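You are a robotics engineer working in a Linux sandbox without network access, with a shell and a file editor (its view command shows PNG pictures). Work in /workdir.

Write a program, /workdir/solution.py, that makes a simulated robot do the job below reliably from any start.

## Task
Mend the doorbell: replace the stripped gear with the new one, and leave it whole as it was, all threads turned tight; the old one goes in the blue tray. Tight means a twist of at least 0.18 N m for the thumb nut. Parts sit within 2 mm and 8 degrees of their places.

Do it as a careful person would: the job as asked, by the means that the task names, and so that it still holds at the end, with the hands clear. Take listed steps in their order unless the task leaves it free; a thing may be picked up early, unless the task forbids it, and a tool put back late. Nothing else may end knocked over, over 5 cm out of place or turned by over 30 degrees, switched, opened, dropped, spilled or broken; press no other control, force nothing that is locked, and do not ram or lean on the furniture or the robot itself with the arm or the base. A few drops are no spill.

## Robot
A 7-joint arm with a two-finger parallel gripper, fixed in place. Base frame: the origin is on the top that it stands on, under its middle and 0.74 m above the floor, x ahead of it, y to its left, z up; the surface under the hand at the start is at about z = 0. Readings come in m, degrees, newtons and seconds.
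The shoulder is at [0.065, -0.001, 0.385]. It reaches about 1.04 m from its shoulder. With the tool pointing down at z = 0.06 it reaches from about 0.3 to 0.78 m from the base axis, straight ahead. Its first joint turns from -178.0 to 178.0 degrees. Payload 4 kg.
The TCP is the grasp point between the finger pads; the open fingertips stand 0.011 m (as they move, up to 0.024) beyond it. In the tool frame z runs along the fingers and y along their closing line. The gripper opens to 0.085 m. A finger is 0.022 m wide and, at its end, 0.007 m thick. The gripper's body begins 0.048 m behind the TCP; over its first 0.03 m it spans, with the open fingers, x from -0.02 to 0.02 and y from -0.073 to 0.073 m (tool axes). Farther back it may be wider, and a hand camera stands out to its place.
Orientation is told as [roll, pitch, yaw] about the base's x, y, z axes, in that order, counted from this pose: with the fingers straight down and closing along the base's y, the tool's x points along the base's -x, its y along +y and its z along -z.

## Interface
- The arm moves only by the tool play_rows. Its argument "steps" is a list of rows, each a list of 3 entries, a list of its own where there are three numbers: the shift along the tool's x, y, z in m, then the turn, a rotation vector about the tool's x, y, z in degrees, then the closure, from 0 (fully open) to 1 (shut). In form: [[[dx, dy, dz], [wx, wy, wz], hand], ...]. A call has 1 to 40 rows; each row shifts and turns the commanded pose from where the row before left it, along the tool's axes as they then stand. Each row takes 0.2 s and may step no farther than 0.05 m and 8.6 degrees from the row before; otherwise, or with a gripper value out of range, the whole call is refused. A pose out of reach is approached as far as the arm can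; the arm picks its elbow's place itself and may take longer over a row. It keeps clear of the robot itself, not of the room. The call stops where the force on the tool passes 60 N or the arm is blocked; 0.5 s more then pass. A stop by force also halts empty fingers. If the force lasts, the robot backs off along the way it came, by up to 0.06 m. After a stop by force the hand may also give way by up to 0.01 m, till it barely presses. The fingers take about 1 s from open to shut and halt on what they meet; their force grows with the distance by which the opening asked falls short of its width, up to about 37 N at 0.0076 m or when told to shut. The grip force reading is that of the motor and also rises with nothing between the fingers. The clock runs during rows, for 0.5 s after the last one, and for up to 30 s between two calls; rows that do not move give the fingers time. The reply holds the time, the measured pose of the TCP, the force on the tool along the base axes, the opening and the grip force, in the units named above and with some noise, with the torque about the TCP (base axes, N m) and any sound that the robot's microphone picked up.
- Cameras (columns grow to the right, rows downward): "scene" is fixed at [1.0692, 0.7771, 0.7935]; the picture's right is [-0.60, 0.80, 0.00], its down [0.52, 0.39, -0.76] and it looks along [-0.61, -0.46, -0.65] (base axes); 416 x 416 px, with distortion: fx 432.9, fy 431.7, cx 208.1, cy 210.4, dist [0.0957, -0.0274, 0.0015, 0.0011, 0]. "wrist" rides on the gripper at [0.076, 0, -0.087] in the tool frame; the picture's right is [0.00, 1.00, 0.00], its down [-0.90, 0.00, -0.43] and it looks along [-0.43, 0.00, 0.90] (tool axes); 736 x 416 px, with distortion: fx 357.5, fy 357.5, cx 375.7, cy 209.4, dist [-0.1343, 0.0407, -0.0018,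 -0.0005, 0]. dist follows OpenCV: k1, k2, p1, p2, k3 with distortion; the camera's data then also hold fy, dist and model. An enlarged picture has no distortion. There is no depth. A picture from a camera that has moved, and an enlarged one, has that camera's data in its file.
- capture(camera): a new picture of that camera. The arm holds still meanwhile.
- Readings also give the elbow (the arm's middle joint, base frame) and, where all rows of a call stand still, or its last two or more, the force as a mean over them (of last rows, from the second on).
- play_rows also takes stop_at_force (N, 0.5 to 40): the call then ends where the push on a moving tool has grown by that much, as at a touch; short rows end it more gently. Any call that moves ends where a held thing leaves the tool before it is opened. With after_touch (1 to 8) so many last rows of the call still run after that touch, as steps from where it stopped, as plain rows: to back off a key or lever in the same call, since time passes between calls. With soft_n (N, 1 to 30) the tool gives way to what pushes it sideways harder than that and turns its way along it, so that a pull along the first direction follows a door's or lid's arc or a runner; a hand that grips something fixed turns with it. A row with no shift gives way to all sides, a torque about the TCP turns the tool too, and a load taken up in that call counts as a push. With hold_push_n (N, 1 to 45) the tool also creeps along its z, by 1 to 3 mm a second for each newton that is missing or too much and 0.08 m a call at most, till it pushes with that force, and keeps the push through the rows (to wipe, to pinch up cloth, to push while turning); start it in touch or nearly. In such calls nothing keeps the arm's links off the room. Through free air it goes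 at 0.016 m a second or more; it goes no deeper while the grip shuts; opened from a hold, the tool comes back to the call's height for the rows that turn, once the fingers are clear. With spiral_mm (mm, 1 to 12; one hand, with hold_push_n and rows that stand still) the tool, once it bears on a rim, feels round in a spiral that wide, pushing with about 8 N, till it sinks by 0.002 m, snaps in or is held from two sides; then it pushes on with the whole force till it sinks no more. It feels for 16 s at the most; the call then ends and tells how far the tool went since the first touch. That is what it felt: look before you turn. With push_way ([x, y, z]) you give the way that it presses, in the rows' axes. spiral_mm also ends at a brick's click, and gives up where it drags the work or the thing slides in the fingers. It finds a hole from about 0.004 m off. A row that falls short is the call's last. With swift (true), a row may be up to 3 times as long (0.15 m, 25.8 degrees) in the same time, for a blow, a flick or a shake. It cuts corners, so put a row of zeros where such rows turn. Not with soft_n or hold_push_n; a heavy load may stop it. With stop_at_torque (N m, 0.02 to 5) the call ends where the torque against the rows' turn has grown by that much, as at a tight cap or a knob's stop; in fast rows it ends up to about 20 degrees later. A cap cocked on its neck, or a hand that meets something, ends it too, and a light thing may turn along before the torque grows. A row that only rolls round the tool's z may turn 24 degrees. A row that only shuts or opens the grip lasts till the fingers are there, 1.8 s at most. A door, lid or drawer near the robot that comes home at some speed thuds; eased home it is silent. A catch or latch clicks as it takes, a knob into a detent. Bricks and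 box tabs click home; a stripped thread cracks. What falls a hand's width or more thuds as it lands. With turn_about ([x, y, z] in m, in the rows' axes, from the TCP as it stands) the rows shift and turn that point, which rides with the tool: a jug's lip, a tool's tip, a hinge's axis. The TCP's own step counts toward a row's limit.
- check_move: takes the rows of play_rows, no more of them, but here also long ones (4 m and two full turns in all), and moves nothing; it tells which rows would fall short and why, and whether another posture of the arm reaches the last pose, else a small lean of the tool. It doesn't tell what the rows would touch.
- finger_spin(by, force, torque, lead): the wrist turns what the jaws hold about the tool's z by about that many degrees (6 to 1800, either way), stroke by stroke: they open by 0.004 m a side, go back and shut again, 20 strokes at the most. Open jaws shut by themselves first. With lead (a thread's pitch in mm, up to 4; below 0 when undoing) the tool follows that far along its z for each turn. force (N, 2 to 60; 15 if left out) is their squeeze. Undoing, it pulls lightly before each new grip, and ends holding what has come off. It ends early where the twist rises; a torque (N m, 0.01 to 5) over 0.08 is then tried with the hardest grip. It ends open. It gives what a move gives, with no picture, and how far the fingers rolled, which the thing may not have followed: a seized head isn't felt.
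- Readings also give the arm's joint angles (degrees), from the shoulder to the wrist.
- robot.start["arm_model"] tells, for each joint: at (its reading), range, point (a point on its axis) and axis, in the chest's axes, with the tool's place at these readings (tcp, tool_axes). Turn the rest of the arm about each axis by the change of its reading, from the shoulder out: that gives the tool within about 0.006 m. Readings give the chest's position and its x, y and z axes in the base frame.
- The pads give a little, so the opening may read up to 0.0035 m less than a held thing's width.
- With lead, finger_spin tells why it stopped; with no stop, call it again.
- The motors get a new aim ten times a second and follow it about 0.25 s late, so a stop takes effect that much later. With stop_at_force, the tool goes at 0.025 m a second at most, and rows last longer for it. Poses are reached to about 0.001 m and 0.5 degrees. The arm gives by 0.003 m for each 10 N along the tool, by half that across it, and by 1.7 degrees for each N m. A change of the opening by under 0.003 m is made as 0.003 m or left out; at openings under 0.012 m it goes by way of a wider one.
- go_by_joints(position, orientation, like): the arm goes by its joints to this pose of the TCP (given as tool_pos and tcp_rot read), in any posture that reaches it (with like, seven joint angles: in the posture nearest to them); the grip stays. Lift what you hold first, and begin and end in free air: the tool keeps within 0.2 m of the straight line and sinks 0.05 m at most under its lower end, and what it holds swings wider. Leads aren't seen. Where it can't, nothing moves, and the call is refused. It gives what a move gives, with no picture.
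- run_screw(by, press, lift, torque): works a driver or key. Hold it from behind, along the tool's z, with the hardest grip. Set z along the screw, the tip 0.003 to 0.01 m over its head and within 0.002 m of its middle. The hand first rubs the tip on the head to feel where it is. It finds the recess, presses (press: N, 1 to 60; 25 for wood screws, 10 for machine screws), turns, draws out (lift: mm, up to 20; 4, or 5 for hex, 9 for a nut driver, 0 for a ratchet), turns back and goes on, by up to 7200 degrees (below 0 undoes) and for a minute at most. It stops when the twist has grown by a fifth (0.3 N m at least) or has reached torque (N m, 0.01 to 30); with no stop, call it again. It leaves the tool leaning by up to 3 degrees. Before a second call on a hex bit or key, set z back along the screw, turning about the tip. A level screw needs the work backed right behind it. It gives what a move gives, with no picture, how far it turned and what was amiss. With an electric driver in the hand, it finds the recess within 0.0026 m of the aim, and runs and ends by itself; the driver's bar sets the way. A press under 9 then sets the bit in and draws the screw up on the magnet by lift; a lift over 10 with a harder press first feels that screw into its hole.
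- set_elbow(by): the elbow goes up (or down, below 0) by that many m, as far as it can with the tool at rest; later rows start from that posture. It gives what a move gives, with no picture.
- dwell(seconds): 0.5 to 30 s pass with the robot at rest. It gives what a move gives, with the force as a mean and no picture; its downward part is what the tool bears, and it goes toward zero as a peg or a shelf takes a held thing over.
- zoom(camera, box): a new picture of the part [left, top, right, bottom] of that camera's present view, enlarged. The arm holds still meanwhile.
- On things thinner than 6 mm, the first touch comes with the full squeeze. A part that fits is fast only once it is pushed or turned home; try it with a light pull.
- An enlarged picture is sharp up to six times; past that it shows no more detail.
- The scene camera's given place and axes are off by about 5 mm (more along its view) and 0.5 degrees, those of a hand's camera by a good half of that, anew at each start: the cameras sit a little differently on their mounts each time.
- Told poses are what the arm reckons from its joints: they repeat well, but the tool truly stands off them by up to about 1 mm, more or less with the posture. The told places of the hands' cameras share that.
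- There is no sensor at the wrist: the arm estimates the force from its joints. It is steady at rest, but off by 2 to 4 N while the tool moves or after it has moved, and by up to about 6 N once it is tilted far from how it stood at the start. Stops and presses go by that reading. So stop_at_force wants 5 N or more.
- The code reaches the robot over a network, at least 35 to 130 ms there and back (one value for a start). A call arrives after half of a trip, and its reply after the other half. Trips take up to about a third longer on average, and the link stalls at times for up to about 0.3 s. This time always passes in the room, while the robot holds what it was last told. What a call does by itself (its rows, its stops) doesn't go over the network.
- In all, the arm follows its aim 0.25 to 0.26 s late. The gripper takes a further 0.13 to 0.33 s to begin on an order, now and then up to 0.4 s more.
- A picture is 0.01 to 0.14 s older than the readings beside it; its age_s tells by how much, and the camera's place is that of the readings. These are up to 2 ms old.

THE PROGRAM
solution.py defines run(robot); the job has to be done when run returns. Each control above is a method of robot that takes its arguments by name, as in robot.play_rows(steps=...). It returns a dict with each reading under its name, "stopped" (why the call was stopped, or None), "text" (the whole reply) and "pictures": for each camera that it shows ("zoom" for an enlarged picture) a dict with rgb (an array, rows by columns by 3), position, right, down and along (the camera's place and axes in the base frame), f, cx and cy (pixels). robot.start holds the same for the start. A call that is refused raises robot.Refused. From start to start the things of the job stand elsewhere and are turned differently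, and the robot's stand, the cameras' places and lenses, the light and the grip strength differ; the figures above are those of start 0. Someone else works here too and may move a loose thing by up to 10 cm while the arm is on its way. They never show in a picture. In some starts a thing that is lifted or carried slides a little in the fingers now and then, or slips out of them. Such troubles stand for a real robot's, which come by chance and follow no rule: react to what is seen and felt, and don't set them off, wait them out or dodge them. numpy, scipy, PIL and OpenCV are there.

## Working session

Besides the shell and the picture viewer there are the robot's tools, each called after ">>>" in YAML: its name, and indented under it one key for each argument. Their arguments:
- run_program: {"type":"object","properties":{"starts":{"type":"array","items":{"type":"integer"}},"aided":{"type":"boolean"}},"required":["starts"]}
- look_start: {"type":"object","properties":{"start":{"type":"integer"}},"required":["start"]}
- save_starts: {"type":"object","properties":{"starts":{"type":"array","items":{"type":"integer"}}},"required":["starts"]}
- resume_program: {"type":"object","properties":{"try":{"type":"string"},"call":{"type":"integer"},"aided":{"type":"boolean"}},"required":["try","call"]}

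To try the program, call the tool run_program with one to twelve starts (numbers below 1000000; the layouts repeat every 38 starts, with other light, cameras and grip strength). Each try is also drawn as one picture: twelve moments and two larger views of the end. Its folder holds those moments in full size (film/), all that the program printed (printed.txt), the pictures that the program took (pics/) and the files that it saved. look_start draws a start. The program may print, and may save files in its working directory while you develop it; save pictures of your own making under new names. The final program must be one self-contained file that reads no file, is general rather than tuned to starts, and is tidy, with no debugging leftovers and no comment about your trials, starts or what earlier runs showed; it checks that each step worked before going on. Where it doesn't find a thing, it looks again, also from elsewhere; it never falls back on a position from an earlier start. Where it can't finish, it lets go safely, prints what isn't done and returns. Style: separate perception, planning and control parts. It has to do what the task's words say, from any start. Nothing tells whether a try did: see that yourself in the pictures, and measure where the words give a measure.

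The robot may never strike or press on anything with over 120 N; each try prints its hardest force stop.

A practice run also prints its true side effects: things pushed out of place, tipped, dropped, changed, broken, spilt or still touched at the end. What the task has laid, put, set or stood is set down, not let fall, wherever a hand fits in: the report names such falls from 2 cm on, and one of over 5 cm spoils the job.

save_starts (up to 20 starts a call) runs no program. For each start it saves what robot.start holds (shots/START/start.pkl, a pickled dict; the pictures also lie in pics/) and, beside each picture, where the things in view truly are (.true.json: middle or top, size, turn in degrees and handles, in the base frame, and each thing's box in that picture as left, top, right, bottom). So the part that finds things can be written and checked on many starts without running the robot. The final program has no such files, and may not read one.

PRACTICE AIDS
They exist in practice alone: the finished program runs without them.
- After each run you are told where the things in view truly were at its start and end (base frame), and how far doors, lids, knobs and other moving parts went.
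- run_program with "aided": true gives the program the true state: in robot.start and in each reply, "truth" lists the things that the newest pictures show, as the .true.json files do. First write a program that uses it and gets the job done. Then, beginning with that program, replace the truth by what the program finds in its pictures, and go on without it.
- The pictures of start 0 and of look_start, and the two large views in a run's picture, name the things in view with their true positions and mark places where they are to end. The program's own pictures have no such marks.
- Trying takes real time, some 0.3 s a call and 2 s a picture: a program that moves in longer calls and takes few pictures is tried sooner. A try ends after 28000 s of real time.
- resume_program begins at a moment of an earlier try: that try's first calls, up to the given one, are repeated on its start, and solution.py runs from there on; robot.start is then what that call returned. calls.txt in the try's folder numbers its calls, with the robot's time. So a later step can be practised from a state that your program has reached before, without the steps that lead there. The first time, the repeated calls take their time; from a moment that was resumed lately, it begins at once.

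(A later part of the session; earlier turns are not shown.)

```bash
cd /workdir && cat dev/src/50_job*
```

```text
# ---------------------------------------------------------------------------------------------
# The job
# ---------------------------------------------------------------------------------------------

TIGHT = 0.25        # N m, with a margin over what is asked
STROKE = 250        # of the wrist, in turning the nut
NUT_BAND = NUT.bands[0]
NUT_GRIP_Z = NUT_BAND.z - NUT_BAND.depth + TIP      # of the TCP over the nut's foot
NUT_OPENING = NUT_BAND.width + SLACK
THREAD_END = NUT.seat_z + PITCH * THREAD_TURN / 360
NUDGES = ((0, 0, 0), (0, 0, 0), (0.001, 0, 2), (-0.001, 0, -2), (0, 0.001, -4), (0, -0.001, 4))


def is_at(seen, seat):
    """Whether a part that was looked for lies on its seat, as far as one view can tell."""
    return seen is not None and apart(seen.p, seat.p) < 0.0025 and abs(seen.p[2] - seat.p[2]) < 0.003


class Job:
    def __init__(self, robot):
        self.robot = robot
        self.arm = Arm(robot)
        self.camera = Camera(self.arm)
        self.room = None
        self.wood = None        # the hues of the table
        self.seats = {}         # for each part's shape, its pose on the bell
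        self.grips = {}         # and the grip at which it was taken from there

    # Getting about

    def hand(self):
        """Points on the hand and on what it holds, in the tool's frame."""
        load = [self.arm.hold.place(self.arm.held.shape.hull)] if self.arm.held else []
        return np.vstack([hand_points(self.arm.width), *load])

    def travel(self, goal):
        if self.room is None:
            return self.arm.move(self.arm.aim.lifted_to(max(HIGH, self.arm.aim.p[2])), goal)
        if self.arm.wound:
            aloft = righted(self.arm.aim.lifted_to(HIGH + 0.09))
            self.arm.move(*plan_route(self.room, self.arm.aim, aloft, self.hand()))
            self.arm.unwind(aloft.p)
        self.arm.move(*plan_route(self.room, self.arm.aim, goal, self.hand()))

    def way_out(self, tool):
        return UP if self.arm.held else -tool.R[:, 2]

    def over(self, tool):
        """The pose on the way out from this one at which the hand is free to move about."""
        way = self.way_out(tool)
        return tool.shifted(way * max(0.03, self.room.headroom(tool.place(self.hand())) / way[2]))

    def rise(self):
        self.arm.move(self.over(self.arm.aim))

    def stances(self, place, lowest, turns):
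        """Takes the hand round over a place, higher up where the leaflet is in the way."""
        side = 1 if wrist_turn(self.arm.aim) > 0 else -1
        for angle in turns:
            for z in np.linspace(lowest, HIGH, 7):
                near = nearest_in_reach(place, z)
                tool = tool_pose(near, z, outward(near) + side * angle)
                if z == HIGH or self.room.leaflet_gap(arm_points(tool, self.hand())).min() > 0.025:
                    break
            self.travel(tool)
            yield

    def look_round(self, place, z=HIGH, turns=(144, 72, 0, -72, -144)):
        if not self.arm.held:
            self.arm.open(FULL_OPENING)
        return [self.camera.wide() for _ in self.stances(place, z, turns)]

    def search(self, place):
        """Maps of the table: first round a place, then from over the bell and all about it."""
        yield Mosaic(self.look_round(place, 0.17), self.wood, place, 0.3)
        bell = self.room.bell
        for centre in [bell] + [bell + 0.2 * heading(outward(bell) + a) for a in (90, -90, 180)]:
            yield Mosaic(self.look_round(centre), self.wood, centre, 0.45)

    # Learning where things are

    def wide_views(self):
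        yield View(self.robot.start["pictures"]["scene"])
        for angle in (0, 40, -40, 80, -80):
            yield from self.look_round(0.55 * heading(angle), turns=(60, -60))
            yield View(self.robot.capture(camera="scene")["pictures"]["scene"])

    def find_bell(self):
        """The bell's place, and views from over it."""
        for view in self.wide_views():
            for place in spot_bell(view):
                views = self.look_round(place)
                seen = [p for view in views for p in spot_bell(view) if apart(p, place) < 0.08]
                if len(seen) >= 3:
                    return np.median(seen, axis=0), views
        raise Failure("the doorbell wasn't found")

    def measure_nut(self, place):
        """Looks at the nut from three sides, which gives the bell's axis and the camera's mount."""
        guess = Pose.flat(place, NUT.seat_z)
        for z in (0.145, 0.155, 0.15):
            views = [self.camera.close(NUT.middle(guess), 0.032)
                     for _ in self.stances(place, z, (STROKE / 2, 0, -STROKE / 2))]
            poses, scores = zip(*(fit(view, NUT.shape, guess, 0.014, 15, 0.01) for view in views))
            axis, mount, misfit = solve_mount(views, poses, NUT.seat_z)
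            if min(scores) > SURE and misfit < 0.0015:
                self.camera.mount = mount
                return Pose.flat(axis, NUT.seat_z, poses[0].yaw)
        raise Failure("the thumb nut wasn't made out")

    def note_tray(self, mosaic, least=0.75):
        """Takes the tray's pose from a map, and tells whether that shows it well enough."""
        tray, score = mosaic.tray()
        if score > least:
            self.room.fixed[TRAY] = tray
        return score > least

    def find_tray(self, mosaics):
        if not any(self.note_tray(mosaic, 0.5) for mosaic in mosaics):
            raise Failure("the blue tray wasn't found")
        return self.room.fixed[TRAY]

    def survey(self):
        bell, views = self.find_bell()
        self.wood = np.median([table_hues(view, bell) for view in views], axis=0)
        overview = Mosaic(views, self.wood, bell, 0.45)
        self.room = Room(Pose.flat(bell, 0, base_yaw(views, bell)), overview)
        self.find_tray(itertools.chain([overview], self.search(bell)))
        nut = self.measure_nut(bell)
        self.room.centre_bell(nut)
        self.seats[NUT.shape] = nut.lifted_to(THREAD_END)

    def inspect(self, part, point):
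        """Looks from three sides for a part that lies in any way near a point."""
        views = [self.camera.close(point + 0.01 * UP, part.shape.radius + 0.02)
                 for _ in self.stances(point, 0.15, (120, 0, -120))]
        views = [view for view in views if view.shows(point)]
        if len(views) < 2:
            return None
        pose, score = locate(views, part, point)
        return self.room.at_rest(part, pose) if score > FAIRLY_SURE else None

    def guesses(self, part):
        """Where a part may lie: first where it was last seen, then wherever a search finds it."""
        last = self.room.parts.pop(part, None)
        yield last
        for mosaic in self.search((last or self.arm.parted or self.arm.aim).p):
            self.note_tray(mosaic)
            for point in self.room.hiding_places(part, mosaic):
                yield self.inspect(part, point)

    def sight(self, part, guess, shift, spin, rise=0.0):
        """A close look at a part: its pose, or None where it isn't near the guess."""
        view = self.camera.close(part.middle(guess), part.radius + shift + 0.005)
        pose, score = fit(view, part.shape, guess, shift, min(spin, part.symmetry / 2), rise)
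        return pose if score > SURE else None

    def first_sight(self, part):
        """The pose of the part that is now the topmost on the bell."""
        bell, yaw = self.room.bell, self.room.fixed[BASE].yaw
        for angle in (0, 60, -60):
            self.travel(self.over(tool_pose(bell, part.seat_z + TIP, outward(bell) + angle)))
            self.arm.open(part.bands[0].width + SLACK)
            if part is OLD_GEAR:
                view = self.camera.close(at(bell, part.seat_z), GEAR_DISTANCE + 0.024)
                guesses = [Pose.flat(bell + GEAR_DISTANCE * heading(side), part.seat_z, side)
                           for side in yaw + np.arange(0, 360, 90)]
                pose, score = best(fit(view, part.shape, guess, 0.005, 10) for guess in guesses)
                pose = pose if score > SURE else None
            else:
                pose = self.sight(part, Pose.flat(bell, part.seat_z, yaw), 0.003, 180)
            if pose:
                return pose
        raise Failure(f"the {part.name} wasn't made out on the bell")

    def find(self, part, shunned=()):
        """Brings the open hand over a part; gives the part's pose and how to grasp it."""
        for guess in filter(None, self.guesses(part)):
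            grasp = plan_grasp(self.room, part, guess, self.grips.get(part.shape), shunned)
            if grasp is None:
                self.make_room(part, guess)
                continue
            self.room.parts[part] = guess
            self.travel(self.over(grasp.tool(guess)))
            self.arm.open(grasp.width + SLACK)
            pose = self.sight(part, guess, 0.006, 9)
            if pose:
                self.room.parts[part] = pose
                return pose, grasp
            del self.room.parts[part]
        raise Failure(f"the {part.name} wasn't found within reach")

    def check_hold(self):
        """Looks at the held part, which may have slid or swung between the fingers."""
        part, tool, guess = self.arm.held, self.arm.pose, self.arm.carried
        view = self.camera.close(part.middle(guess), part.radius + 0.01)
        spin = min(14, part.symmetry / 2)
        pose, score = fit(view, part.shape, guess, 0.006, spin, 0.008, 12, [tool.R[:, 1]])
        if score < SURE:
            return
        if between(pose.R[:, 2], guess.R[:, 2]) < 2.5:
            R = guess.R @ turn("z", (guess.inverse() @ pose).yaw)
            level = Pose(part.middle(pose) - R @ part.shape.middle, R)
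            slid = abs(level.p[2] - guess.p[2]) > 0.001
            pose, _ = fit(view, part.shape, level if slid else level.lifted_to(guess.p[2]),
                          0.002, min(spin, 2), 0.002 * slid)
        self.arm.hold = tool.inverse() @ pose

    # Handling

    def let_go(self):
        self.arm.open(min(FULL_OPENING, max(self.arm.width + SLACK, 0.03)))

    def pick(self, part, pose, grasp):
        """Comes down on a part, grips it and lifts it; tells whether that worked."""
        tool = grasp.tool(pose)
        way = tool.R[:, 2]
        self.arm.settle(tool.shifted(way * (way @ (self.arm.aim.p - tool.p))))
        if self.arm.feel(way, tool, 8) > 0.003:
            return False
        if self.room.skims(tool):   # only a corner takes the part, so it has to go all the way down
            self.arm.feel(-UP, tool, 6, 0.008)
            self.arm.move(self.arm.aim.shifted(0.001 * UP))
        if self.arm.shut(grasp.width):
            seen = self.sight(part, pose, 0.004, 14)
            if seen or not grasp.plain:
                if part is not NEW_GEAR and part.shape not in self.grips:
                    self.seats[part.shape], self.grips[part.shape] = seen or pose, grasp.grip
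                self.arm.take(part, self.arm.pose.inverse() @ seen if seen else grasp.hold)
                del self.room.parts[part]
                if self.arm.feel(UP, self.over(self.arm.aim), 12) < 0.003:
                    return True
                self.arm.feel(-UP, tool, 8)
                self.room.parts[part] = pose
        self.arm.open(grasp.width + SLACK)
        return False

    def pick_up(self, part):
        """Picks a part up in whatever way it can, and tells whether that is fit to put it on."""
        if self.arm.held:
            self.park()
        shunned = []
        for _ in range(6):
            pose, grasp = self.find(part, shunned)
            if self.pick(part, pose, grasp):
                return grasp.plain and pose.lean < 1
            self.rise()
            shunned.append(grasp.tool(pose))
            if len(shunned) % 2 == 0:
                del self.room.parts[part]
        raise Failure(f"the {part.name} couldn't be picked up")

    def make_room(self, part, pose):
        """Shifts a part that keeps the fingers from this one, if there is such."""
        for other in self.room.neighbours(part, pose):
            if plan_grasp(self.room, other, self.room.parts[other]):
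                self.room.parts[part] = pose
                self.pick_up(other)
                self.park()
                raise Mishap(f"the {other.name} was in the way")

    def fetch(self, part):
        """Picks a part up squarely; where it lies badly, it is first shifted or stood upright."""
        if not any(self.pick_up(part) for _ in range(6)):
            raise Failure(f"the {part.name} couldn't be stood upright")

    def release(self, pose):
        """Lets go of the held part; gives its pose as it is then seen, if that is near this one."""
        part = self.arm.held
        self.let_go()
        self.room.parts[part] = pose
        self.rise()
        seen = self.sight(part, pose, 0.005, 10, 0.008)
        if seen:
            self.room.parts[part] = self.room.at_rest(part, seen)
        return seen

    def set_down(self, spot, facing):
        """Sets the held part on a spot, and tells whether it met the ground there."""
        part = self.arm.held
        self.travel(self.over(resting_tool(part, self.arm.hold, spot, facing)))
        self.check_hold()
        tool = resting_tool(part, self.arm.hold, spot, facing)
        self.arm.move(tool.lifted_to(self.arm.aim.p[2]))
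        if not -0.007 < self.arm.feel(-UP, tool, 6, 0.009) < 0.005:
            self.rise()
            return False
        pose = self.arm.carried
        if not self.release(Pose.flat(part.middle(pose), spot[2], pose.yaw)) or pose.lean > 25:
            del self.room.parts[part]
        return True

    def park(self):
        part, shunned = self.arm.held, []
        for _ in range(4):
            spot, facing = plan_spot(self.room, part, self.arm.hold, hand_points(self.arm.width),
                                     self.arm.aim.yaw, shunned)
            if self.set_down(spot, facing):
                return
            shunned.append(spot)
        raise Failure(f"the {part.name} couldn't be set down")

    def slide_on(self, seat):
        """Lowers the held part to a seat; where it doesn't go on, it is laid aside again."""
        part = self.arm.held
        self.travel(self.over(seat @ self.arm.hold.inverse()))
        for x, y, yaw in NUDGES:
            self.check_hold()
            tool = Pose.flat(seat.p[:2] + (x, y), seat.p[2], seat.yaw + yaw) @ self.arm.hold.inverse()
            above = tool.shifted((part.clear_z + 0.006 - seat.p[2]) * UP)
            self.arm.move(above.lifted_to(self.arm.aim.p[2]))
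            self.arm.settle(above)
            if self.arm.feel(-UP, tool, 8, 0.004) < 0.002:
                return
            self.arm.feel(UP, above, 12)
        self.park()
        raise Mishap(f"the {part.name} didn't go on")

    # The nut

    def nut_tool(self, turned, side):
        """The tool on the nut when that is turned so far from tight, at one end of a stroke."""
        z = NUT.seat_z + NUT_GRIP_Z + PITCH * np.clip(turned, 0, THREAD_TURN) / 360
        return tool_pose(self.room.bell, z, outward(self.room.bell) + side * STROKE / 2)

    def grip_nut(self, tool):
        self.arm.move(tool)
        if not self.arm.shut(NUT_BAND.width):
            raise Mishap("the thumb nut isn't between the fingers")

    def unscrew(self):
        tool = self.nut_tool(0, -1)
        self.travel(self.over(tool))
        self.arm.open(NUT_OPENING)
        self.arm.feel(-UP, tool, 8)
        for turned in range(STROKE, 2 * THREAD_TURN, STROKE):
            self.grip_nut(self.nut_tool(turned - STROKE, -1))
            self.arm.roll(-STROKE)
            tool = self.nut_tool(turned, 1)
            if turned > THREAD_TURN:
                self.arm.move(tool)
                if self.arm.feel(UP, tool.shifted(0.008 * UP), 7) < 0.002:
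                    self.arm.take(NUT, tool_pose((0, 0), NUT_GRIP_Z, 15).inverse())
                    self.grips[NUT.shape] = None
                    del self.room.parts[NUT]
                    return
                self.arm.move(tool)
            self.arm.open(NUT_OPENING)
            self.arm.roll(STROKE)
        raise Failure("the thumb nut didn't come off")

    def start_nut(self):
        """Sets the held nut on the end of the thread and gives it its first stroke."""
        bell, yaw = self.room.bell, self.nut_tool(0, 1).yaw - self.arm.hold.inverse().yaw
        yaw += wrap(self.seats[NUT.shape].yaw - yaw, NUT.symmetry)
        self.slide_on(Pose.flat(bell, THREAD_END, yaw))
        pressed = self.arm.carried.p[2] - 0.001
        self.arm.move(*(Pose.flat(bell, pressed - PITCH * a / 360, yaw - a) @ self.arm.hold.inverse()
                        for a in np.linspace(0, STROKE, 33)))
        self.room.parts[NUT] = self.arm.carried

    def run_down(self, turned):
        """Turns the nut home from so far out and on, and tells whether it then bears the twist."""
        self.arm.open(NUT_OPENING)
        self.arm.move(self.nut_tool(turned, -1))
        for left in range(turned, -120, -STROKE):
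            self.arm.roll(-STROKE)
            self.grip_nut(self.nut_tool(left, 1))
            self.arm.roll(STROKE)
            self.arm.open(NUT_OPENING)
        self.arm.move(self.nut_tool(0, 0))
        return self.arm.twist_home(TIGHT, PITCH)

    # The steps, each for one part

    def get_ready(self, part):
        _, grasp = self.find(part)
        if not grasp.plain:
            self.pick_up(part)
            self.park()

    def take_off(self, part):
        """Ends with the part in the fingers."""
        if part is NUT and part.shape not in self.grips:
            return self.unscrew()
        if part.shape not in self.seats:
            self.seats[part.shape] = self.room.parts[part] = self.first_sight(part)
            if part is OLD_GEAR:
                self.room.fixed[SPINDLE] = self.seats[part.shape].lifted_to(0)
        self.fetch(part)

    def lay_aside(self, part):
        self.take_off(part)
        self.park()
        if part not in self.room.parts:
            raise Mishap(f"the {part.name} doesn't lie where it was set down")

    def look_at_tray(self):
        """The tray's pose as seen from over it."""
        tray = self.room.fixed[TRAY]
        for _ in range(4):
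            self.travel(tool_pose(tray.p, 0.15, across(tray)))
            here = Mosaic([self.camera.wide()], self.wood, tray.p, 0.25)
            last, tray = tray, self.find_tray(itertools.chain([here], self.search(tray.p)))
            if apart(last.p, tray.p) < 0.02:
                return tray
        raise Failure("the blue tray doesn't stay in its place")

    def scrap(self, part):
        self.take_off(part)
        tray = self.look_at_tray()
        if self.set_down(at(tray.p, TRAY_FLOOR), across(tray)) and part in self.room.parts:
            place = self.look_at_tray().inverse().place(self.room.parts[part].p)
            if (np.abs(place[:2]) < np.array(TRAY_SIZE) / 2 - part.radius).all():
                return
        raise Mishap(f"the {part.name} doesn't lie in the tray")

    def put_on(self, part):
        """The part is turned so that the hand stands much as it did in taking it off."""
        self.fetch(part)
        seat = self.seats[part.shape]
        change = self.grips[part.shape] - self.arm.hold.inverse().yaw
        change -= wrap(change, part.symmetry or 180)
        seat = Pose.flat(seat.p, part.seat_z, seat.yaw + change)
        self.slide_on(seat)
        pose = self.release(seat)
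        if not is_at(pose, seat) or abs(wrap(pose.yaw - seat.yaw)) > 7:
            raise Mishap(f"the {part.name} doesn't sit right")

    def screw_on(self, part):
        self.fetch(part)
        self.start_nut()
        tight = any(self.run_down(turned) for turned in [THREAD_TURN - STROKE] + 7 * [0])
        self.arm.open(NUT_OPENING)
        self.rise()
        seat = Pose.flat(self.room.bell, part.seat_z)
        seated = is_at(self.sight(part, seat, 0.004, 15, 0.008), seat)
        if not (tight or seated):
            raise Mishap(f"the {part.name} didn't take the thread")
        if not (tight and seated):
            raise Failure(f"the {part.name} " + ("stands too high" if tight else "didn't come tight"))

    def persist(self, step, part):
        """Does a step, and begins it anew after a mishap."""
        for again in range(6):
            try:
                if again:
                    self.recover(part)
                return step(part)
            except Mishap as mishap:
                print(f"Held up, as {mishap}.")
        raise Failure(f"the {part.name} went amiss too often")

    def is_off(self, part):
        shape = part.shape
        return shape in self.grips and not is_at(self.room.parts.get(part), self.seats[shape])

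    def recover(self, part):
        """Frees the hand. A part that was lost over its seat is first looked for there."""
        if not self.arm.held:
            self.let_go()
            seat = self.seats.get(part.shape)
            if seat and apart(self.arm.pose.p, seat.p) < 0.01:
                self.room.parts.setdefault(part, seat)
        self.arm.feel(UP, self.over(upright(self.arm.aim)), 20)

    def withdraw(self):
        """Sets down what is held, and takes the open hand up and away."""
        if self.room is None:
            return
        if self.arm.held:
            with contextlib.suppress(Failure):
                self.park()
        if self.arm.held:
            self.arm.feel(-UP, self.arm.aim.lifted_to(0), 6)
        self.let_go()
        self.arm.feel(UP, self.over(upright(self.arm.aim)), 20)
        self.arm.move(self.arm.aim.lifted_to(max(0.22, self.arm.aim.p[2])))


def run(robot):
    job = Job(robot)
    undone = [("find", job.get_ready, NEW_GEAR)]
    undone += [("take off", job.lay_aside, part) for part in (NUT, GONG, STRIKER, PINION)]
    undone += [("lay in the tray", job.scrap, OLD_GEAR)]
    undone += [("put on", job.put_on, part) for part in (NEW_GEAR, PINION, STRIKER, GONG)]
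    undone += [("screw on", job.screw_on, NUT)]
    try:
        job.survey()
        for words, step, part in list(undone):
            try:
                job.persist(step, part)
                undone.remove((words, step, part))
            except Failure as failure:
                if part is not OLD_GEAR or not job.is_off(part):
                    raise
                print(f"Going on, though {failure}.")
    except (Failure, robot.Refused) as failure:
        print(f"Stopped, as {failure}.")
    with contextlib.suppress(Failure, robot.Refused):
        job.withdraw()
    if undone:
        print("Not done:", "; ".join(f"{words} the {part.name}" for words, _, part in undone))
    else:
        print("The doorbell is mended.")
```

```bash
cd /workdir && cat dev/src/30_planning* dev/src/40_control*
```

```text
# ---------------------------------------------------------------------------------------------
# Planning
# ---------------------------------------------------------------------------------------------

SHOULDER = np.array([0.06, 0.0, 0.385])
UPPER_ARM, FOREARM, HAND_LENGTH = 0.421, 0.314, 0.31
LEAST_STRETCH, FULL_STRETCH = 0.25, 0.708       # from the shoulder to the wrist's middle
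WRIST_BEND, WRIST_TURN = 108, 150
TIP = 0.0235            # the fingertips stand this far beyond the TCP
HALF_FINGER, WRIST_RADIUS = 0.011, 0.05
SLACK = 0.014           # the fingers pass a part this much wider than they grip it
PAD_CORNERS = ((0.004, 0.005), (0.006, 0.0015), (0.008, 0.0025))    # off the middle, behind the tip
MOST_TILT = 60
CLUTTER_TOP = 0.03      # taken for the height of whatever the map shows that isn't table
LOOSE_TOP = 0.058       # over any part that lies on the table
HIGH = 0.33             # the hand passes over the leaflet at this height


def tool_pose(place, z, facing, tilt=0.0):
    """The fingers down and the camera on the side of facing, to which the fingers lean by tilt."""
    return Pose(at(place, z), turn("z", facing) @ turn("y", -tilt) @ np.diag([1.0, -1.0, -1.0]))


def tilt_of(tool):
    return 180 - tool.lean


def upright(tool):
    return tool_pose(tool.p, tool.p[2], tool.yaw)


def outward(place):
    return bearing(np.asarray(place)[:2] - SHOULDER[:2])


def across(pose):
    """The way to face, of the two at right angles to a thing's x, that turns the wrist less."""
    return outward(pose.p) + wrap(pose.yaw + 90 - outward(pose.p), 180)


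def wrist_turn(tool):
    return wrap(tool.yaw - outward(tool.p))


def wrist(tool):
    return tool.p - HAND_LENGTH * tool.R[:, 2]


def in_reach(tool, spare=0.0):
    """Whether the arm gets there with its elbow up."""
    reach = wrist(tool) - SHOULDER
    stretch = np.linalg.norm(reach)
    if not LEAST_STRETCH + spare < stretch < FULL_STRETCH - spare:
        return False
    droop = math.acos((stretch ** 2 + FOREARM ** 2 - UPPER_ARM ** 2) / (2 * stretch * FOREARM))
    forearm = turn_about(unit(np.cross(UP, reach)), math.degrees(droop)) @ unit(reach)
    return (between(forearm, tool.R[:, 2]) < WRIST_BEND and apart(wrist(tool), SHOULDER) > 0.24
            and abs(wrist_turn(tool)) <= WRIST_TURN - tilt_of(tool) / 2)


def nearest_in_reach(place, z):
    """The place nearest to this one over which the upright tool can stand at height z."""
    far = math.sqrt((FULL_STRETCH - 0.02) ** 2 - (z + HAND_LENGTH - SHOULDER[2]) ** 2)
    return SHOULDER[:2] + np.clip(apart(place, SHOULDER), 0.32, far) * heading(outward(place))


def righted(tool):
    """The upright tool in this one's place, or as near to it as the arm reaches."""
    if in_reach(upright(tool)):
        return upright(tool)
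    return tool_pose(nearest_in_reach(tool.p, tool.p[2]), tool.p[2], tool.yaw)


def path(a, b, step, angle):
    """Tool poses from after a up to b, at most a step and an angle apart.

    The turn about the vertical goes the way that keeps the wrist within its range.
    """
    swing = wrist_turn(b) - wrist_turn(a) + wrap(outward(b.p) - outward(a.p))
    first = turn("z", -a.yaw) @ a.R
    bend = Rotation.from_matrix(first.T @ turn("z", -b.yaw) @ b.R).as_rotvec()
    turning = abs(swing) + math.degrees(np.linalg.norm(bend))
    count = max(1, math.ceil(max(np.linalg.norm(b.p - a.p) / step, turning / angle)))
    return [Pose(a.p + t * (b.p - a.p),
                 turn("z", a.yaw + t * swing) @ first @ Rotation.from_rotvec(t * bend).as_matrix())
            for t in np.arange(1, count + 1) / count]


def finger_points(opening):
    """Points on both faces of the fingers, in the tool's frame."""
    z = np.linspace(-0.048, TIP, 10)
    inner = np.full_like(z, opening / 2)
    thickness = (0.073 - opening / 2, 0.032, 0.018, 0.007)
    outer = inner + np.interp(z, (-0.048, -0.025, 0.005, TIP), thickness)
    x = np.interp(z, (-0.025, 0.005), (0.02, HALF_FINGER))
    return np.vstack([np.c_[i * x, j * y, z] for y in (inner, (inner + outer) / 2, outer)
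                      for i in (-1, 0, 1) for j in (-1, 1)])


def low_corner(tool):
    """The lower end of the edge that the fingertips make when they are shut."""
    return tool.place(np.array([-math.copysign(HALF_FINGER, tool.R[2, 0]), 0, TIP]))


BODY_POINTS = np.array(     # on the gripper's palm and sides, the camera and the wrist
    [(x, y, -0.048) for x in steps(0.02, 0.01) for y in steps(0.07, 0.01)]
    + [(x, y, -0.08) for x in (-0.04, 0.04) for y in steps(0.06, 0.02)]
    + list(itertools.product((0.055, 0.075, 0.095), steps(0.045, 0.015), (-0.07, -0.11)))
    + [at(WRIST_RADIUS * heading(angle), z)
       for angle in range(0, 360, 30) for z in np.linspace(-0.08, -0.36, 12)])


def hand_points(opening):
    return np.vstack([finger_points(opening), BODY_POINTS])


def arm_points(tool, hand):
    """The hand's points at a pose of the tool, and points under the forearm."""
    forearm = wrist(tool) + np.linspace(0, 0.4, 9)[:, None] * (SHOULDER - wrist(tool))
    return np.vstack([tool.place(hand), forearm - 0.045 * UP])


class Room:
    """What stands on the table: a map of it, and the poses of the things that are known."""

    def __init__(self, base, mosaic):
        self.grid = mosaic.grid
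        self.leaflet = mosaic.leaflet()
        self.fixed = {BASE: base}
        self.parts = {}     # those that aren't held
        self.centre_bell(base.lifted_to(NUT.seat_z))
        table = mosaic.coloured("table")
        known = (mosaic.coloured("brass") + mosaic.coloured("blue")
                 + (self.distance(BASE, self.grid.plane(0)) < 0.012))
        self.bare = self.distances(table > 0.7, 3)
        self.uncluttered = self.distances(table + known > 0.15, 3)
        self.inland = self.distances(table + known > 0.5, 9)    # from edges and big things

    def centre_bell(self, nut):
        """Puts the whole bell under its nut."""
        self.bell = nut.p[:2]
        self.fixed[BASE] = self.fixed[POST] = base = Pose(at(nut.p, 0), self.fixed[BASE].R)
        self.parts.update({part: base.lifted_to(part.seat_z) for part in (GONG, PINION)})
        self.parts[NUT] = nut

    @staticmethod
    def distances(free, speck):
        """For each cell, how far the nearest patch lies that isn't free and is no mere speck."""
        free = cv2.morphologyEx(free.astype(np.uint8), cv2.MORPH_CLOSE, np.ones((speck, speck)))
        free = np.pad(free[1:-1, 1:-1], 1)
        return (cv2.distanceTransform(free, cv2.DIST_L2, 5) - 0.5) * CELL

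    def bodies(self, but=None):
        yield from self.fixed.items()
        yield from ((part.shape, pose) for part, pose in self.parts.items() if part is not but)

    def distance(self, shape, points):
        return shape.distance(self.fixed[shape].inverse().place(points))

    def ground(self, points):
        """The height of what a part would lie on at these places."""
        z = np.zeros(points.shape[:-1])
        for shape, level in ((TRAY, TRAY_FLOOR), (BASE, BOARD_TOP), (BASE, PLATE_TOP)):
            z[self.distance(shape, points * (1, 1, 0) + (level - 0.001) * UP) < 0] = level
        return z

    def skims(self, tool):
        """Whether the tool is tilted, with a corner of its fingers just over the ground."""
        corner = low_corner(tool)
        return tilt_of(tool) > 5 and corner[2] - self.ground(corner) < 0.004

    def post_gap(self, tool):
        """How far the post's tip is from the wrist; it is too thin for the hand's points to find."""
        x, y, z = tool.inverse().place(at(self.bell, POST_TOP))
        return outside(math.hypot(x, y) - WRIST_RADIUS, z + 0.075)

    def leaflet_gap(self, points):
        if self.leaflet is None:
            return np.full(points.shape[:-1], 1.0)
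        x, y, z = np.moveaxis(self.leaflet.inverse().place(points), -1, 0)
        front = (SHEET_LEAN * z - SHEET_HEIGHT * y) / math.hypot(SHEET_LEAN, SHEET_HEIGHT)
        aside = np.maximum(np.abs(x) - SHEET_WIDTH / 2, 0)
        return np.hypot(aside, np.max([front, y - SHEET_DEPTH, z - SHEET_HEIGHT, 0 * z], axis=0))

    def gap(self, points, but=None, most=0.01):
        """How far points are from the low things, up to a limit; the table doesn't count."""
        clutter = np.hypot(self.grid.read(self.uncluttered, points),
                           np.maximum(points[..., 2] - CLUTTER_TOP, 0))
        gap = np.minimum(clutter, most)
        for shape, pose in self.bodies(but):
            local = pose.inverse().place(points)
            near = np.linalg.norm(local - shape.middle, axis=-1) < shape.radius + most
            if near.any():
                gap[near] = np.minimum(gap[near], shape.distance(local[near]))
        return gap

    def headroom(self, points):
        """How far points have to rise to pass freely over the low things."""
        rise = LOOSE_TOP - points[:, 2].min()
        for shape, pose in self.bodies():
            hull, middle = pose.place(shape.hull), pose.place(shape.middle)
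            spread = np.linalg.norm((hull - middle)[:, :2], axis=1).max()
            near = np.linalg.norm((points - middle)[:, :2], axis=1) < max(spread + 0.02, 0.055)
            if near.any():
                rise = max(rise, hull[:, 2].max() + 0.012 - points[near, 2].min())
        return rise

    def at_rest(self, part, pose):
        """A measured pose, set level where it nearly is, and down on the nearest likely support."""
        middle = part.middle(pose)
        if pose.lean < 7:
            pose = Pose.flat(middle, middle[2] - part.height / 2, pose.yaw)
        lowest = min(pose.place(part.shape.hull), key=lambda point: point[2])
        levels = list(self.ground(np.array([middle, lowest])))
        seat = SPINDLE if part.shape is GEAR_SHAPE else POST
        if seat in self.fixed and apart(middle, self.fixed[seat].p) < 0.006:
            levels.append(part.seat_z)
        sink = min((level - lowest[2] for level in levels), key=abs)
        return pose.shifted(sink * UP) if abs(sink) < 0.005 else pose

    def hiding_places(self, part, mosaic):
        """Where a map shows a part's colour that nothing known accounts for, likeliest first."""
        cells = mosaic.grid.plane(0)
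        ground = self.ground(cells)
        on_table = (self.grid.read(self.uncluttered, cells) > 0) & (self.distance(BASE, cells) > 0)
        allowed = (self.leaflet_gap(cells) > 0) & (on_table | (ground > 0))
        for other, pose in self.parts.items():
            if other.colour == part.colour:
                allowed &= mosaic.grid.distance(other.middle(pose)) > other.radius + 0.004
        return [at(place, self.ground(at(place, 0)) + part.height / 2)
                for place in mosaic.spot(part, ground + part.height / 2, allowed)]

    def neighbours(self, part, pose):
        """The parts that were laid aside and now lie close to this one."""
        return [other for other, there in self.parts.items()
                if other is not OLD_GEAR and apart(there.p, self.bell) > 2 * GEAR_DISTANCE
                and apart(there.p, pose.p) < part.radius + other.radius + 0.02]


def footing(part, hold, tool):
    """The height of what meets the ground first: the held part or a fingertip."""
    return min(part.lowest(tool @ hold), low_corner(tool)[2])


def resting_tilt(part, hold):
    """The tool's tilt that sets a held part down most nearly upright, and the part's lean then."""
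    if abs(hold.R[1, 2]) > 0.7:     # held by its ends
        return 0, 90
    swing = math.degrees(math.atan2(hold.R[0, 2], -hold.R[2, 2]))
    for tilt in np.linspace(np.clip(swing, -MOST_TILT, MOST_TILT), 0, 13):
        tool = tool_pose((0, 0), 0, 0, tilt)
        if tool.place(BODY_POINTS)[:, 2].min() > footing(part, hold, tool) + 0.012:
            break
    return tilt, abs(swing - tilt)


def resting_tool(part, hold, spot, facing):
    """The tool's pose at which a held part stands on a spot."""
    tool = tool_pose((0, 0), 0, facing, resting_tilt(part, hold)[0])
    return tool.shifted(spot - at(part.middle(tool @ hold), footing(part, hold, tool)))


@dataclass(frozen=True, eq=False)
class Grasp:
    width: float
    grip: float     # the turn about the part's axis
    hold: Pose      # of the part in the tool's frame
    plain: bool     # by the part's first band, with the fingers along its axis
    cost: float

    def tool(self, pose):
        return pose @ self.hold.inverse()


@functools.cache
def grasps(part):
    """All ways to hold a part; those cost less that let it be set upright with a deep grip."""
    found = []

    def add(width, tool, grips, cost):
        fingers = np.vstack([finger_points(width + extra) for extra in (0.003, SLACK)])
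        if part.shape.distance(tool.place(fingers)).min() > 0.0004:
            cost += 5 * (cost > 0) + resting_tilt(part, tool.inverse())[1] / 2
            found.extend(Grasp(width, grip, (Pose.flat((0, 0), 0, grip) @ tool).inverse(),
                               cost < 1, cost) for grip in grips)

    for rank, band in enumerate(part.bands):
        pads = [(0, band.depth), *PAD_CORNERS, *((-x, depth) for x, depth in PAD_CORNERS)]
        for swing, (x, depth) in itertools.product(range(-170, 180, 10), pads):
            tool = tool_pose((band.x, 0), band.z, 0, swing) @ Pose.flat((-x, 0), depth - TIP)
            add(band.width, tool, band.grips, rank + abs(swing) / 20 + 700 * abs(x))
    if part.radius < 0.02:
        for side in (90, -90):
            tool = Pose(part.shape.middle, turn("x", side)) @ Pose.flat((0, 0), 0.007 - TIP)
            add(part.height, tool, ANY_WAY, 5)
    return found


def plan_grasp(room, part, pose, liked=None, shunned=()):
    """The best grasp of a part where it lies, or None. Tools near the shunned ones come last."""
    options = []
    for grasp in grasps(part):
        tool = grasp.tool(pose)
        if tilt_of(tool) < MOST_TILT and abs(tool.R[2, 1]) < 0.6:
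            cost = (grasp.cost + tilt_of(tool) / 8 + abs(wrist_turn(tool)) / 100
                    + 2 * (liked is not None and grasp.grip != liked)
                    + 12 * sum(np.abs(tool.R - other.R).max() < 0.3 for other in shunned))
            options.append((cost, grasp, tool))
    least, chosen = math.inf, None
    for cost, grasp, tool in sorted(options, key=lambda option: option[0]):
        if cost >= least:
            break
        back = tool.shifted(-0.08 * tool.R[:, 2])
        within = tool.place(finger_points(0.5 * grasp.width))
        if not (in_reach(tool) and in_reach(back) and room.post_gap(tool) > 0
                and room.distance(TRAY, within).min() > 0):
            continue
        coming = arm_points(tool, hand_points(grasp.width + SLACK))
        coming = np.vstack([coming, coming - 0.03 * tool.R[:, 2]])
        points = np.vstack([coming, tool.place(finger_points(grasp.width))])
        tall = room.leaflet_gap(points).min()
        if points[:, 2].min() < 0.0005 or tall < 0.006 or room.gap(points, part).min() < 0.0005:
            continue
        side_room = room.gap(coming + 0.007 * UP, part).min()
        cost += 300 * max(0.025 - tall, 0) + 1500 * max(0.007 - side_room, 0)
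        if cost < least:
            least, chosen = cost, grasp
    return chosen


def plan_spot(room, part, hold, hand, facing, shunned=()):
    """A spot on bare table near the bell for a held part, and the way that the tool then faces."""
    cells = room.grid.plane(0.005)
    spare = np.minimum(room.bare, room.gap(cells, most=0.1) - 0.012) - max(part.radius, 0.03)
    cost = room.grid.distance(room.bell) + 4 * np.maximum(0.03 - spare, 0)
    cost += 2 * np.maximum(0.13 - room.inland, 0)
    for place in shunned:
        spare[room.grid.distance(place) < 0.04] = 0
    for place in room.grid.peaks(np.where(spare > 0.004, 2 - cost, 0), 0, 0.015, 400):
        for change in (0, 30, -30, 60, -60, 90, -90, 135, -135, 180):
            tool = resting_tool(part, hold, at(place, 0), facing + change)
            poses = [tool, tool.shifted(0.08 * UP), upright(tool)]
            if all(in_reach(pose, 0.01) and room.leaflet_gap(arm_points(pose, hand)).min() > 0.03
                   and min(room.post_gap(pose), *room.gap(pose.place(hand))) > 0.008
                   for pose in poses):
                return at(place, 0), facing + change
    raise Failure(f"there is no free place for the {part.name}")


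def plan_route(room, start, goal, hand):
    """Tool poses that lead the hand's points over the low things and round the leaflet to goal.

    Where it can, the tool is tilted only at the two ends, as swinging it about winds up the wrist.
    """
    def along(route):
        return [route[0]] + [pose for leg in zip(route, route[1:]) for pose in path(*leg, 0.02, 15)]

    def leaflet_gap(poses):
        return room.leaflet_gap(np.vstack([arm_points(pose, hand) for pose in poses])).min()

    first, last = righted(start), righted(goal)
    middle = at((start.p + goal.p) / 2, min(start.p[2], goal.p[2]))
    asides = [Pose(middle + at(size * heading(angle), 0), last.R)
              for size in (0.06, 0.12, 0.18) for angle in range(0, 360, 45)]
    for detour in [[first, last], [last], [first], []] + [[aside] for aside in asides]:
        level = [pose.lifted_to(0) for pose in (start, *detour, goal)]
        z = room.headroom(np.vstack([pose.place(hand) for pose in along(level)]))
        route = [pose.lifted_to(max(z, pose.p[2])) for pose in (start, *detour, goal)]
        poses = along(route)
        needed = min(0.025, 0.8 * leaflet_gap([route[0], route[-1]]))
        if all(map(in_reach, poses[1:-1])) and leaflet_gap(poses) >= needed:
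            return route + [goal]
    top = HIGH - TIP - min(pose.lifted_to(0).place(hand)[:, 2].min() for pose in (start, goal))
    ends = [pose.lifted_to(top) for pose in (start, goal)]
    return [*filter(in_reach, ends[:1]), *map(righted, ends), *filter(in_reach, ends[1:]), goal]


# ---------------------------------------------------------------------------------------------
# Control
# ---------------------------------------------------------------------------------------------

FULL_OPENING = 0.085


def reported_pose(reply):
    R = Rotation.from_euler("xyz", reply["tcp_rot"], degrees=True).as_matrix()
    return Pose(np.array(reply["tool_pos"], float), R @ np.diag([-1.0, 1.0, -1.0]))


class Arm:
    """Moves to poses. The robot takes steps from its last aim, so that aim is kept track of."""

    def __init__(self, robot):
        self.robot = robot
        self.reply = robot.start
        self.aim = self.pose
        self.closure = 0.0
        self.held = None        # the part in the fingers
        self.hold = None        # its pose in the tool's frame
        self.held_width = 0.0
        self.parted = None      # the pose in which a part last left them

    @property
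    def pose(self):
        return reported_pose(self.reply)

    @property
    def width(self):
        return self.reply["gripper_width"]

    @property
    def carried(self):
        return self.pose @ self.hold

    @property
    def wound(self):
        """Whether tilting the tool has left the elbow far to one side, or the wrist turned over."""
        angles = self.reply["joint angles"]
        return tilt_of(self.aim) < 5 and (abs(angles[2]) > 62 or abs(angles[4]) > 100)

    def trust_readings(self, weight=1.0):
        pose = self.pose
        error = Rotation.from_matrix(self.aim.R.T @ pose.R).as_rotvec()
        self.aim = Pose(self.aim.p + weight * (pose.p - self.aim.p),
                        self.aim.R @ Rotation.from_rotvec(weight * error).as_matrix())

    def take(self, part, hold):
        self.held, self.hold, self.held_width = part, hold, self.width

    def lose(self):
        if self.held:
            self.held, self.parted = None, self.carried

    def check_load(self):
        gone = "left the tool" in (self.reply["stopped"] or "")
        if self.held and (gone or self.width < self.held_width - 0.004):
            part = self.held
            self.lose()
            self.trust_readings()
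            raise Mishap(f"the {part.name} slipped out of the fingers")

    def play(self, rows, **stops):
        """Runs the rows, and tells whether they were stopped."""
        for i in range(0, len(rows), 40):
            self.reply = self.robot.play_rows(steps=rows[i:i + 40], **stops)
            self.check_load()
            if self.reply["stopped"]:
                return True
        return False

    def rows_to(self, poses):
        rows = []
        for pose in poses:
            step = self.aim.inverse() @ pose
            twist = Rotation.from_matrix(step.R).as_rotvec(degrees=True)
            rows.append([step.p.tolist(), twist.tolist(), self.closure])
            self.aim = pose
        return rows

    def move(self, *goals):
        """Goes through free air by way of the goals."""
        poses, step = [self.aim], 0.02 if self.held else 0.045
        for goal in goals:
            if np.linalg.norm(goal.p - poses[-1].p) + np.abs(goal.R - poses[-1].R).max() > 1e-6:
                poses += path(poses[-1], goal, step, 8.2)
        if len(poses) == 1:
            return
        stopped = self.play(self.rows_to(poses[1:]))
        off = np.linalg.norm(self.pose.p - self.aim.p)
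        self.trust_readings(1.0 if stopped or off > 0.003 else 0.35)
        if stopped or off > 0.02:
            raise Mishap("the arm didn't get through")

    def unwind(self, place):
        """Goes by the joints to the plainest posture, with the tool upright and facing outward."""
        self.reply = self.robot.go_by_joints(
            position=place.tolist(), orientation=[0, 0, wrap(outward(place) + 180)],
            like=[outward(place), 20, 0, 90, 0, 70, 0])
        self.trust_readings()
        self.check_load()

    def settle(self, goal):
        """Goes to a goal that has to be met closely."""
        for _ in range(3):
            self.move(goal)
            if apart(self.pose.p, goal.p) < 0.0006:
                break

    def feel(self, way, goal, force, beyond=0.0):
        """Feels its way straight on till it is level with goal, or that far beyond it.

        Gives how far short of goal it ended. A touch that comes early is tried a second time.
        """
        for _ in range(2):
            end = self.aim.shifted(way * (way @ (goal.p - self.aim.p) + beyond))
            stopped = self.play(self.rows_to(path(self.aim, end, 0.004, 8)), stop_at_force=force)
            short = way @ (goal.p - self.pose.p)
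            if stopped:
                self.aim = self.aim.shifted(way * (way @ (self.pose.p - self.aim.p)))
            if not stopped or short < 0.002:
                break
        return short

    def roll(self, degrees):
        """Turns the tool about its own z."""
        count = math.ceil(abs(degrees) / 23)
        self.aim = Pose(self.aim.p, self.aim.R @ turn("z", degrees))
        if self.play([[[0, 0, 0], [0, 0, degrees / count], self.closure]] * count):
            self.trust_readings()

    def open(self, width):
        self.lose()
        if self.closure != 1 - width / FULL_OPENING:
            self.closure = 1 - width / FULL_OPENING
            self.play([[[0, 0, 0], [0, 0, 0], self.closure]])

    def shut(self, width):
        """Shuts the fingers, and tells whether they met something of this width."""
        self.closure = 1.0
        self.play([[[0, 0, 0], [0, 0, 0], self.closure]])
        return -0.0045 < self.width - width < 0.003

    def twist_home(self, torque, pitch):
        """Turns what lies between the fingers, and tells whether the twist rose to the torque."""
        self.reply = self.robot.finger_spin(by=60, force=60, torque=torque, lead=1000 * pitch)
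        self.trust_readings()
        self.closure = 1 - self.width / FULL_OPENING
        return "torque asked" in self.reply["text"]


class Camera:
    """The camera on the hand."""

    def __init__(self, arm):
        self.arm = arm
        self.mount = np.zeros(3)
        self.first = View(arm.robot.start["pictures"]["wrist"])
        self.first_pose = arm.pose

    def wide(self):
        reply = self.arm.robot.capture(camera="wrist")
        return View(reply["pictures"]["wrist"], self.mount, self.arm.width)

    def close(self, point, radius):
        """An enlarged view of what lies within radius of a point."""
        point = (self.first_pose @ self.arm.pose.inverse()).place(point)
        size = np.array(self.first.rgb.shape[1::-1])
        pixels = radius * self.first.focal[0] / np.linalg.norm(point - self.first.origin)
        half = size * np.clip(pixels / size[1], 1 / 12, 1 / 2)
        middle = np.clip(self.first.project(point), half, size - half)
        box = np.r_[middle - half, middle + half].tolist()
        return View(self.arm.robot.zoom(camera="wrist", box=box)["pictures"]["zoom"], self.mount)
```

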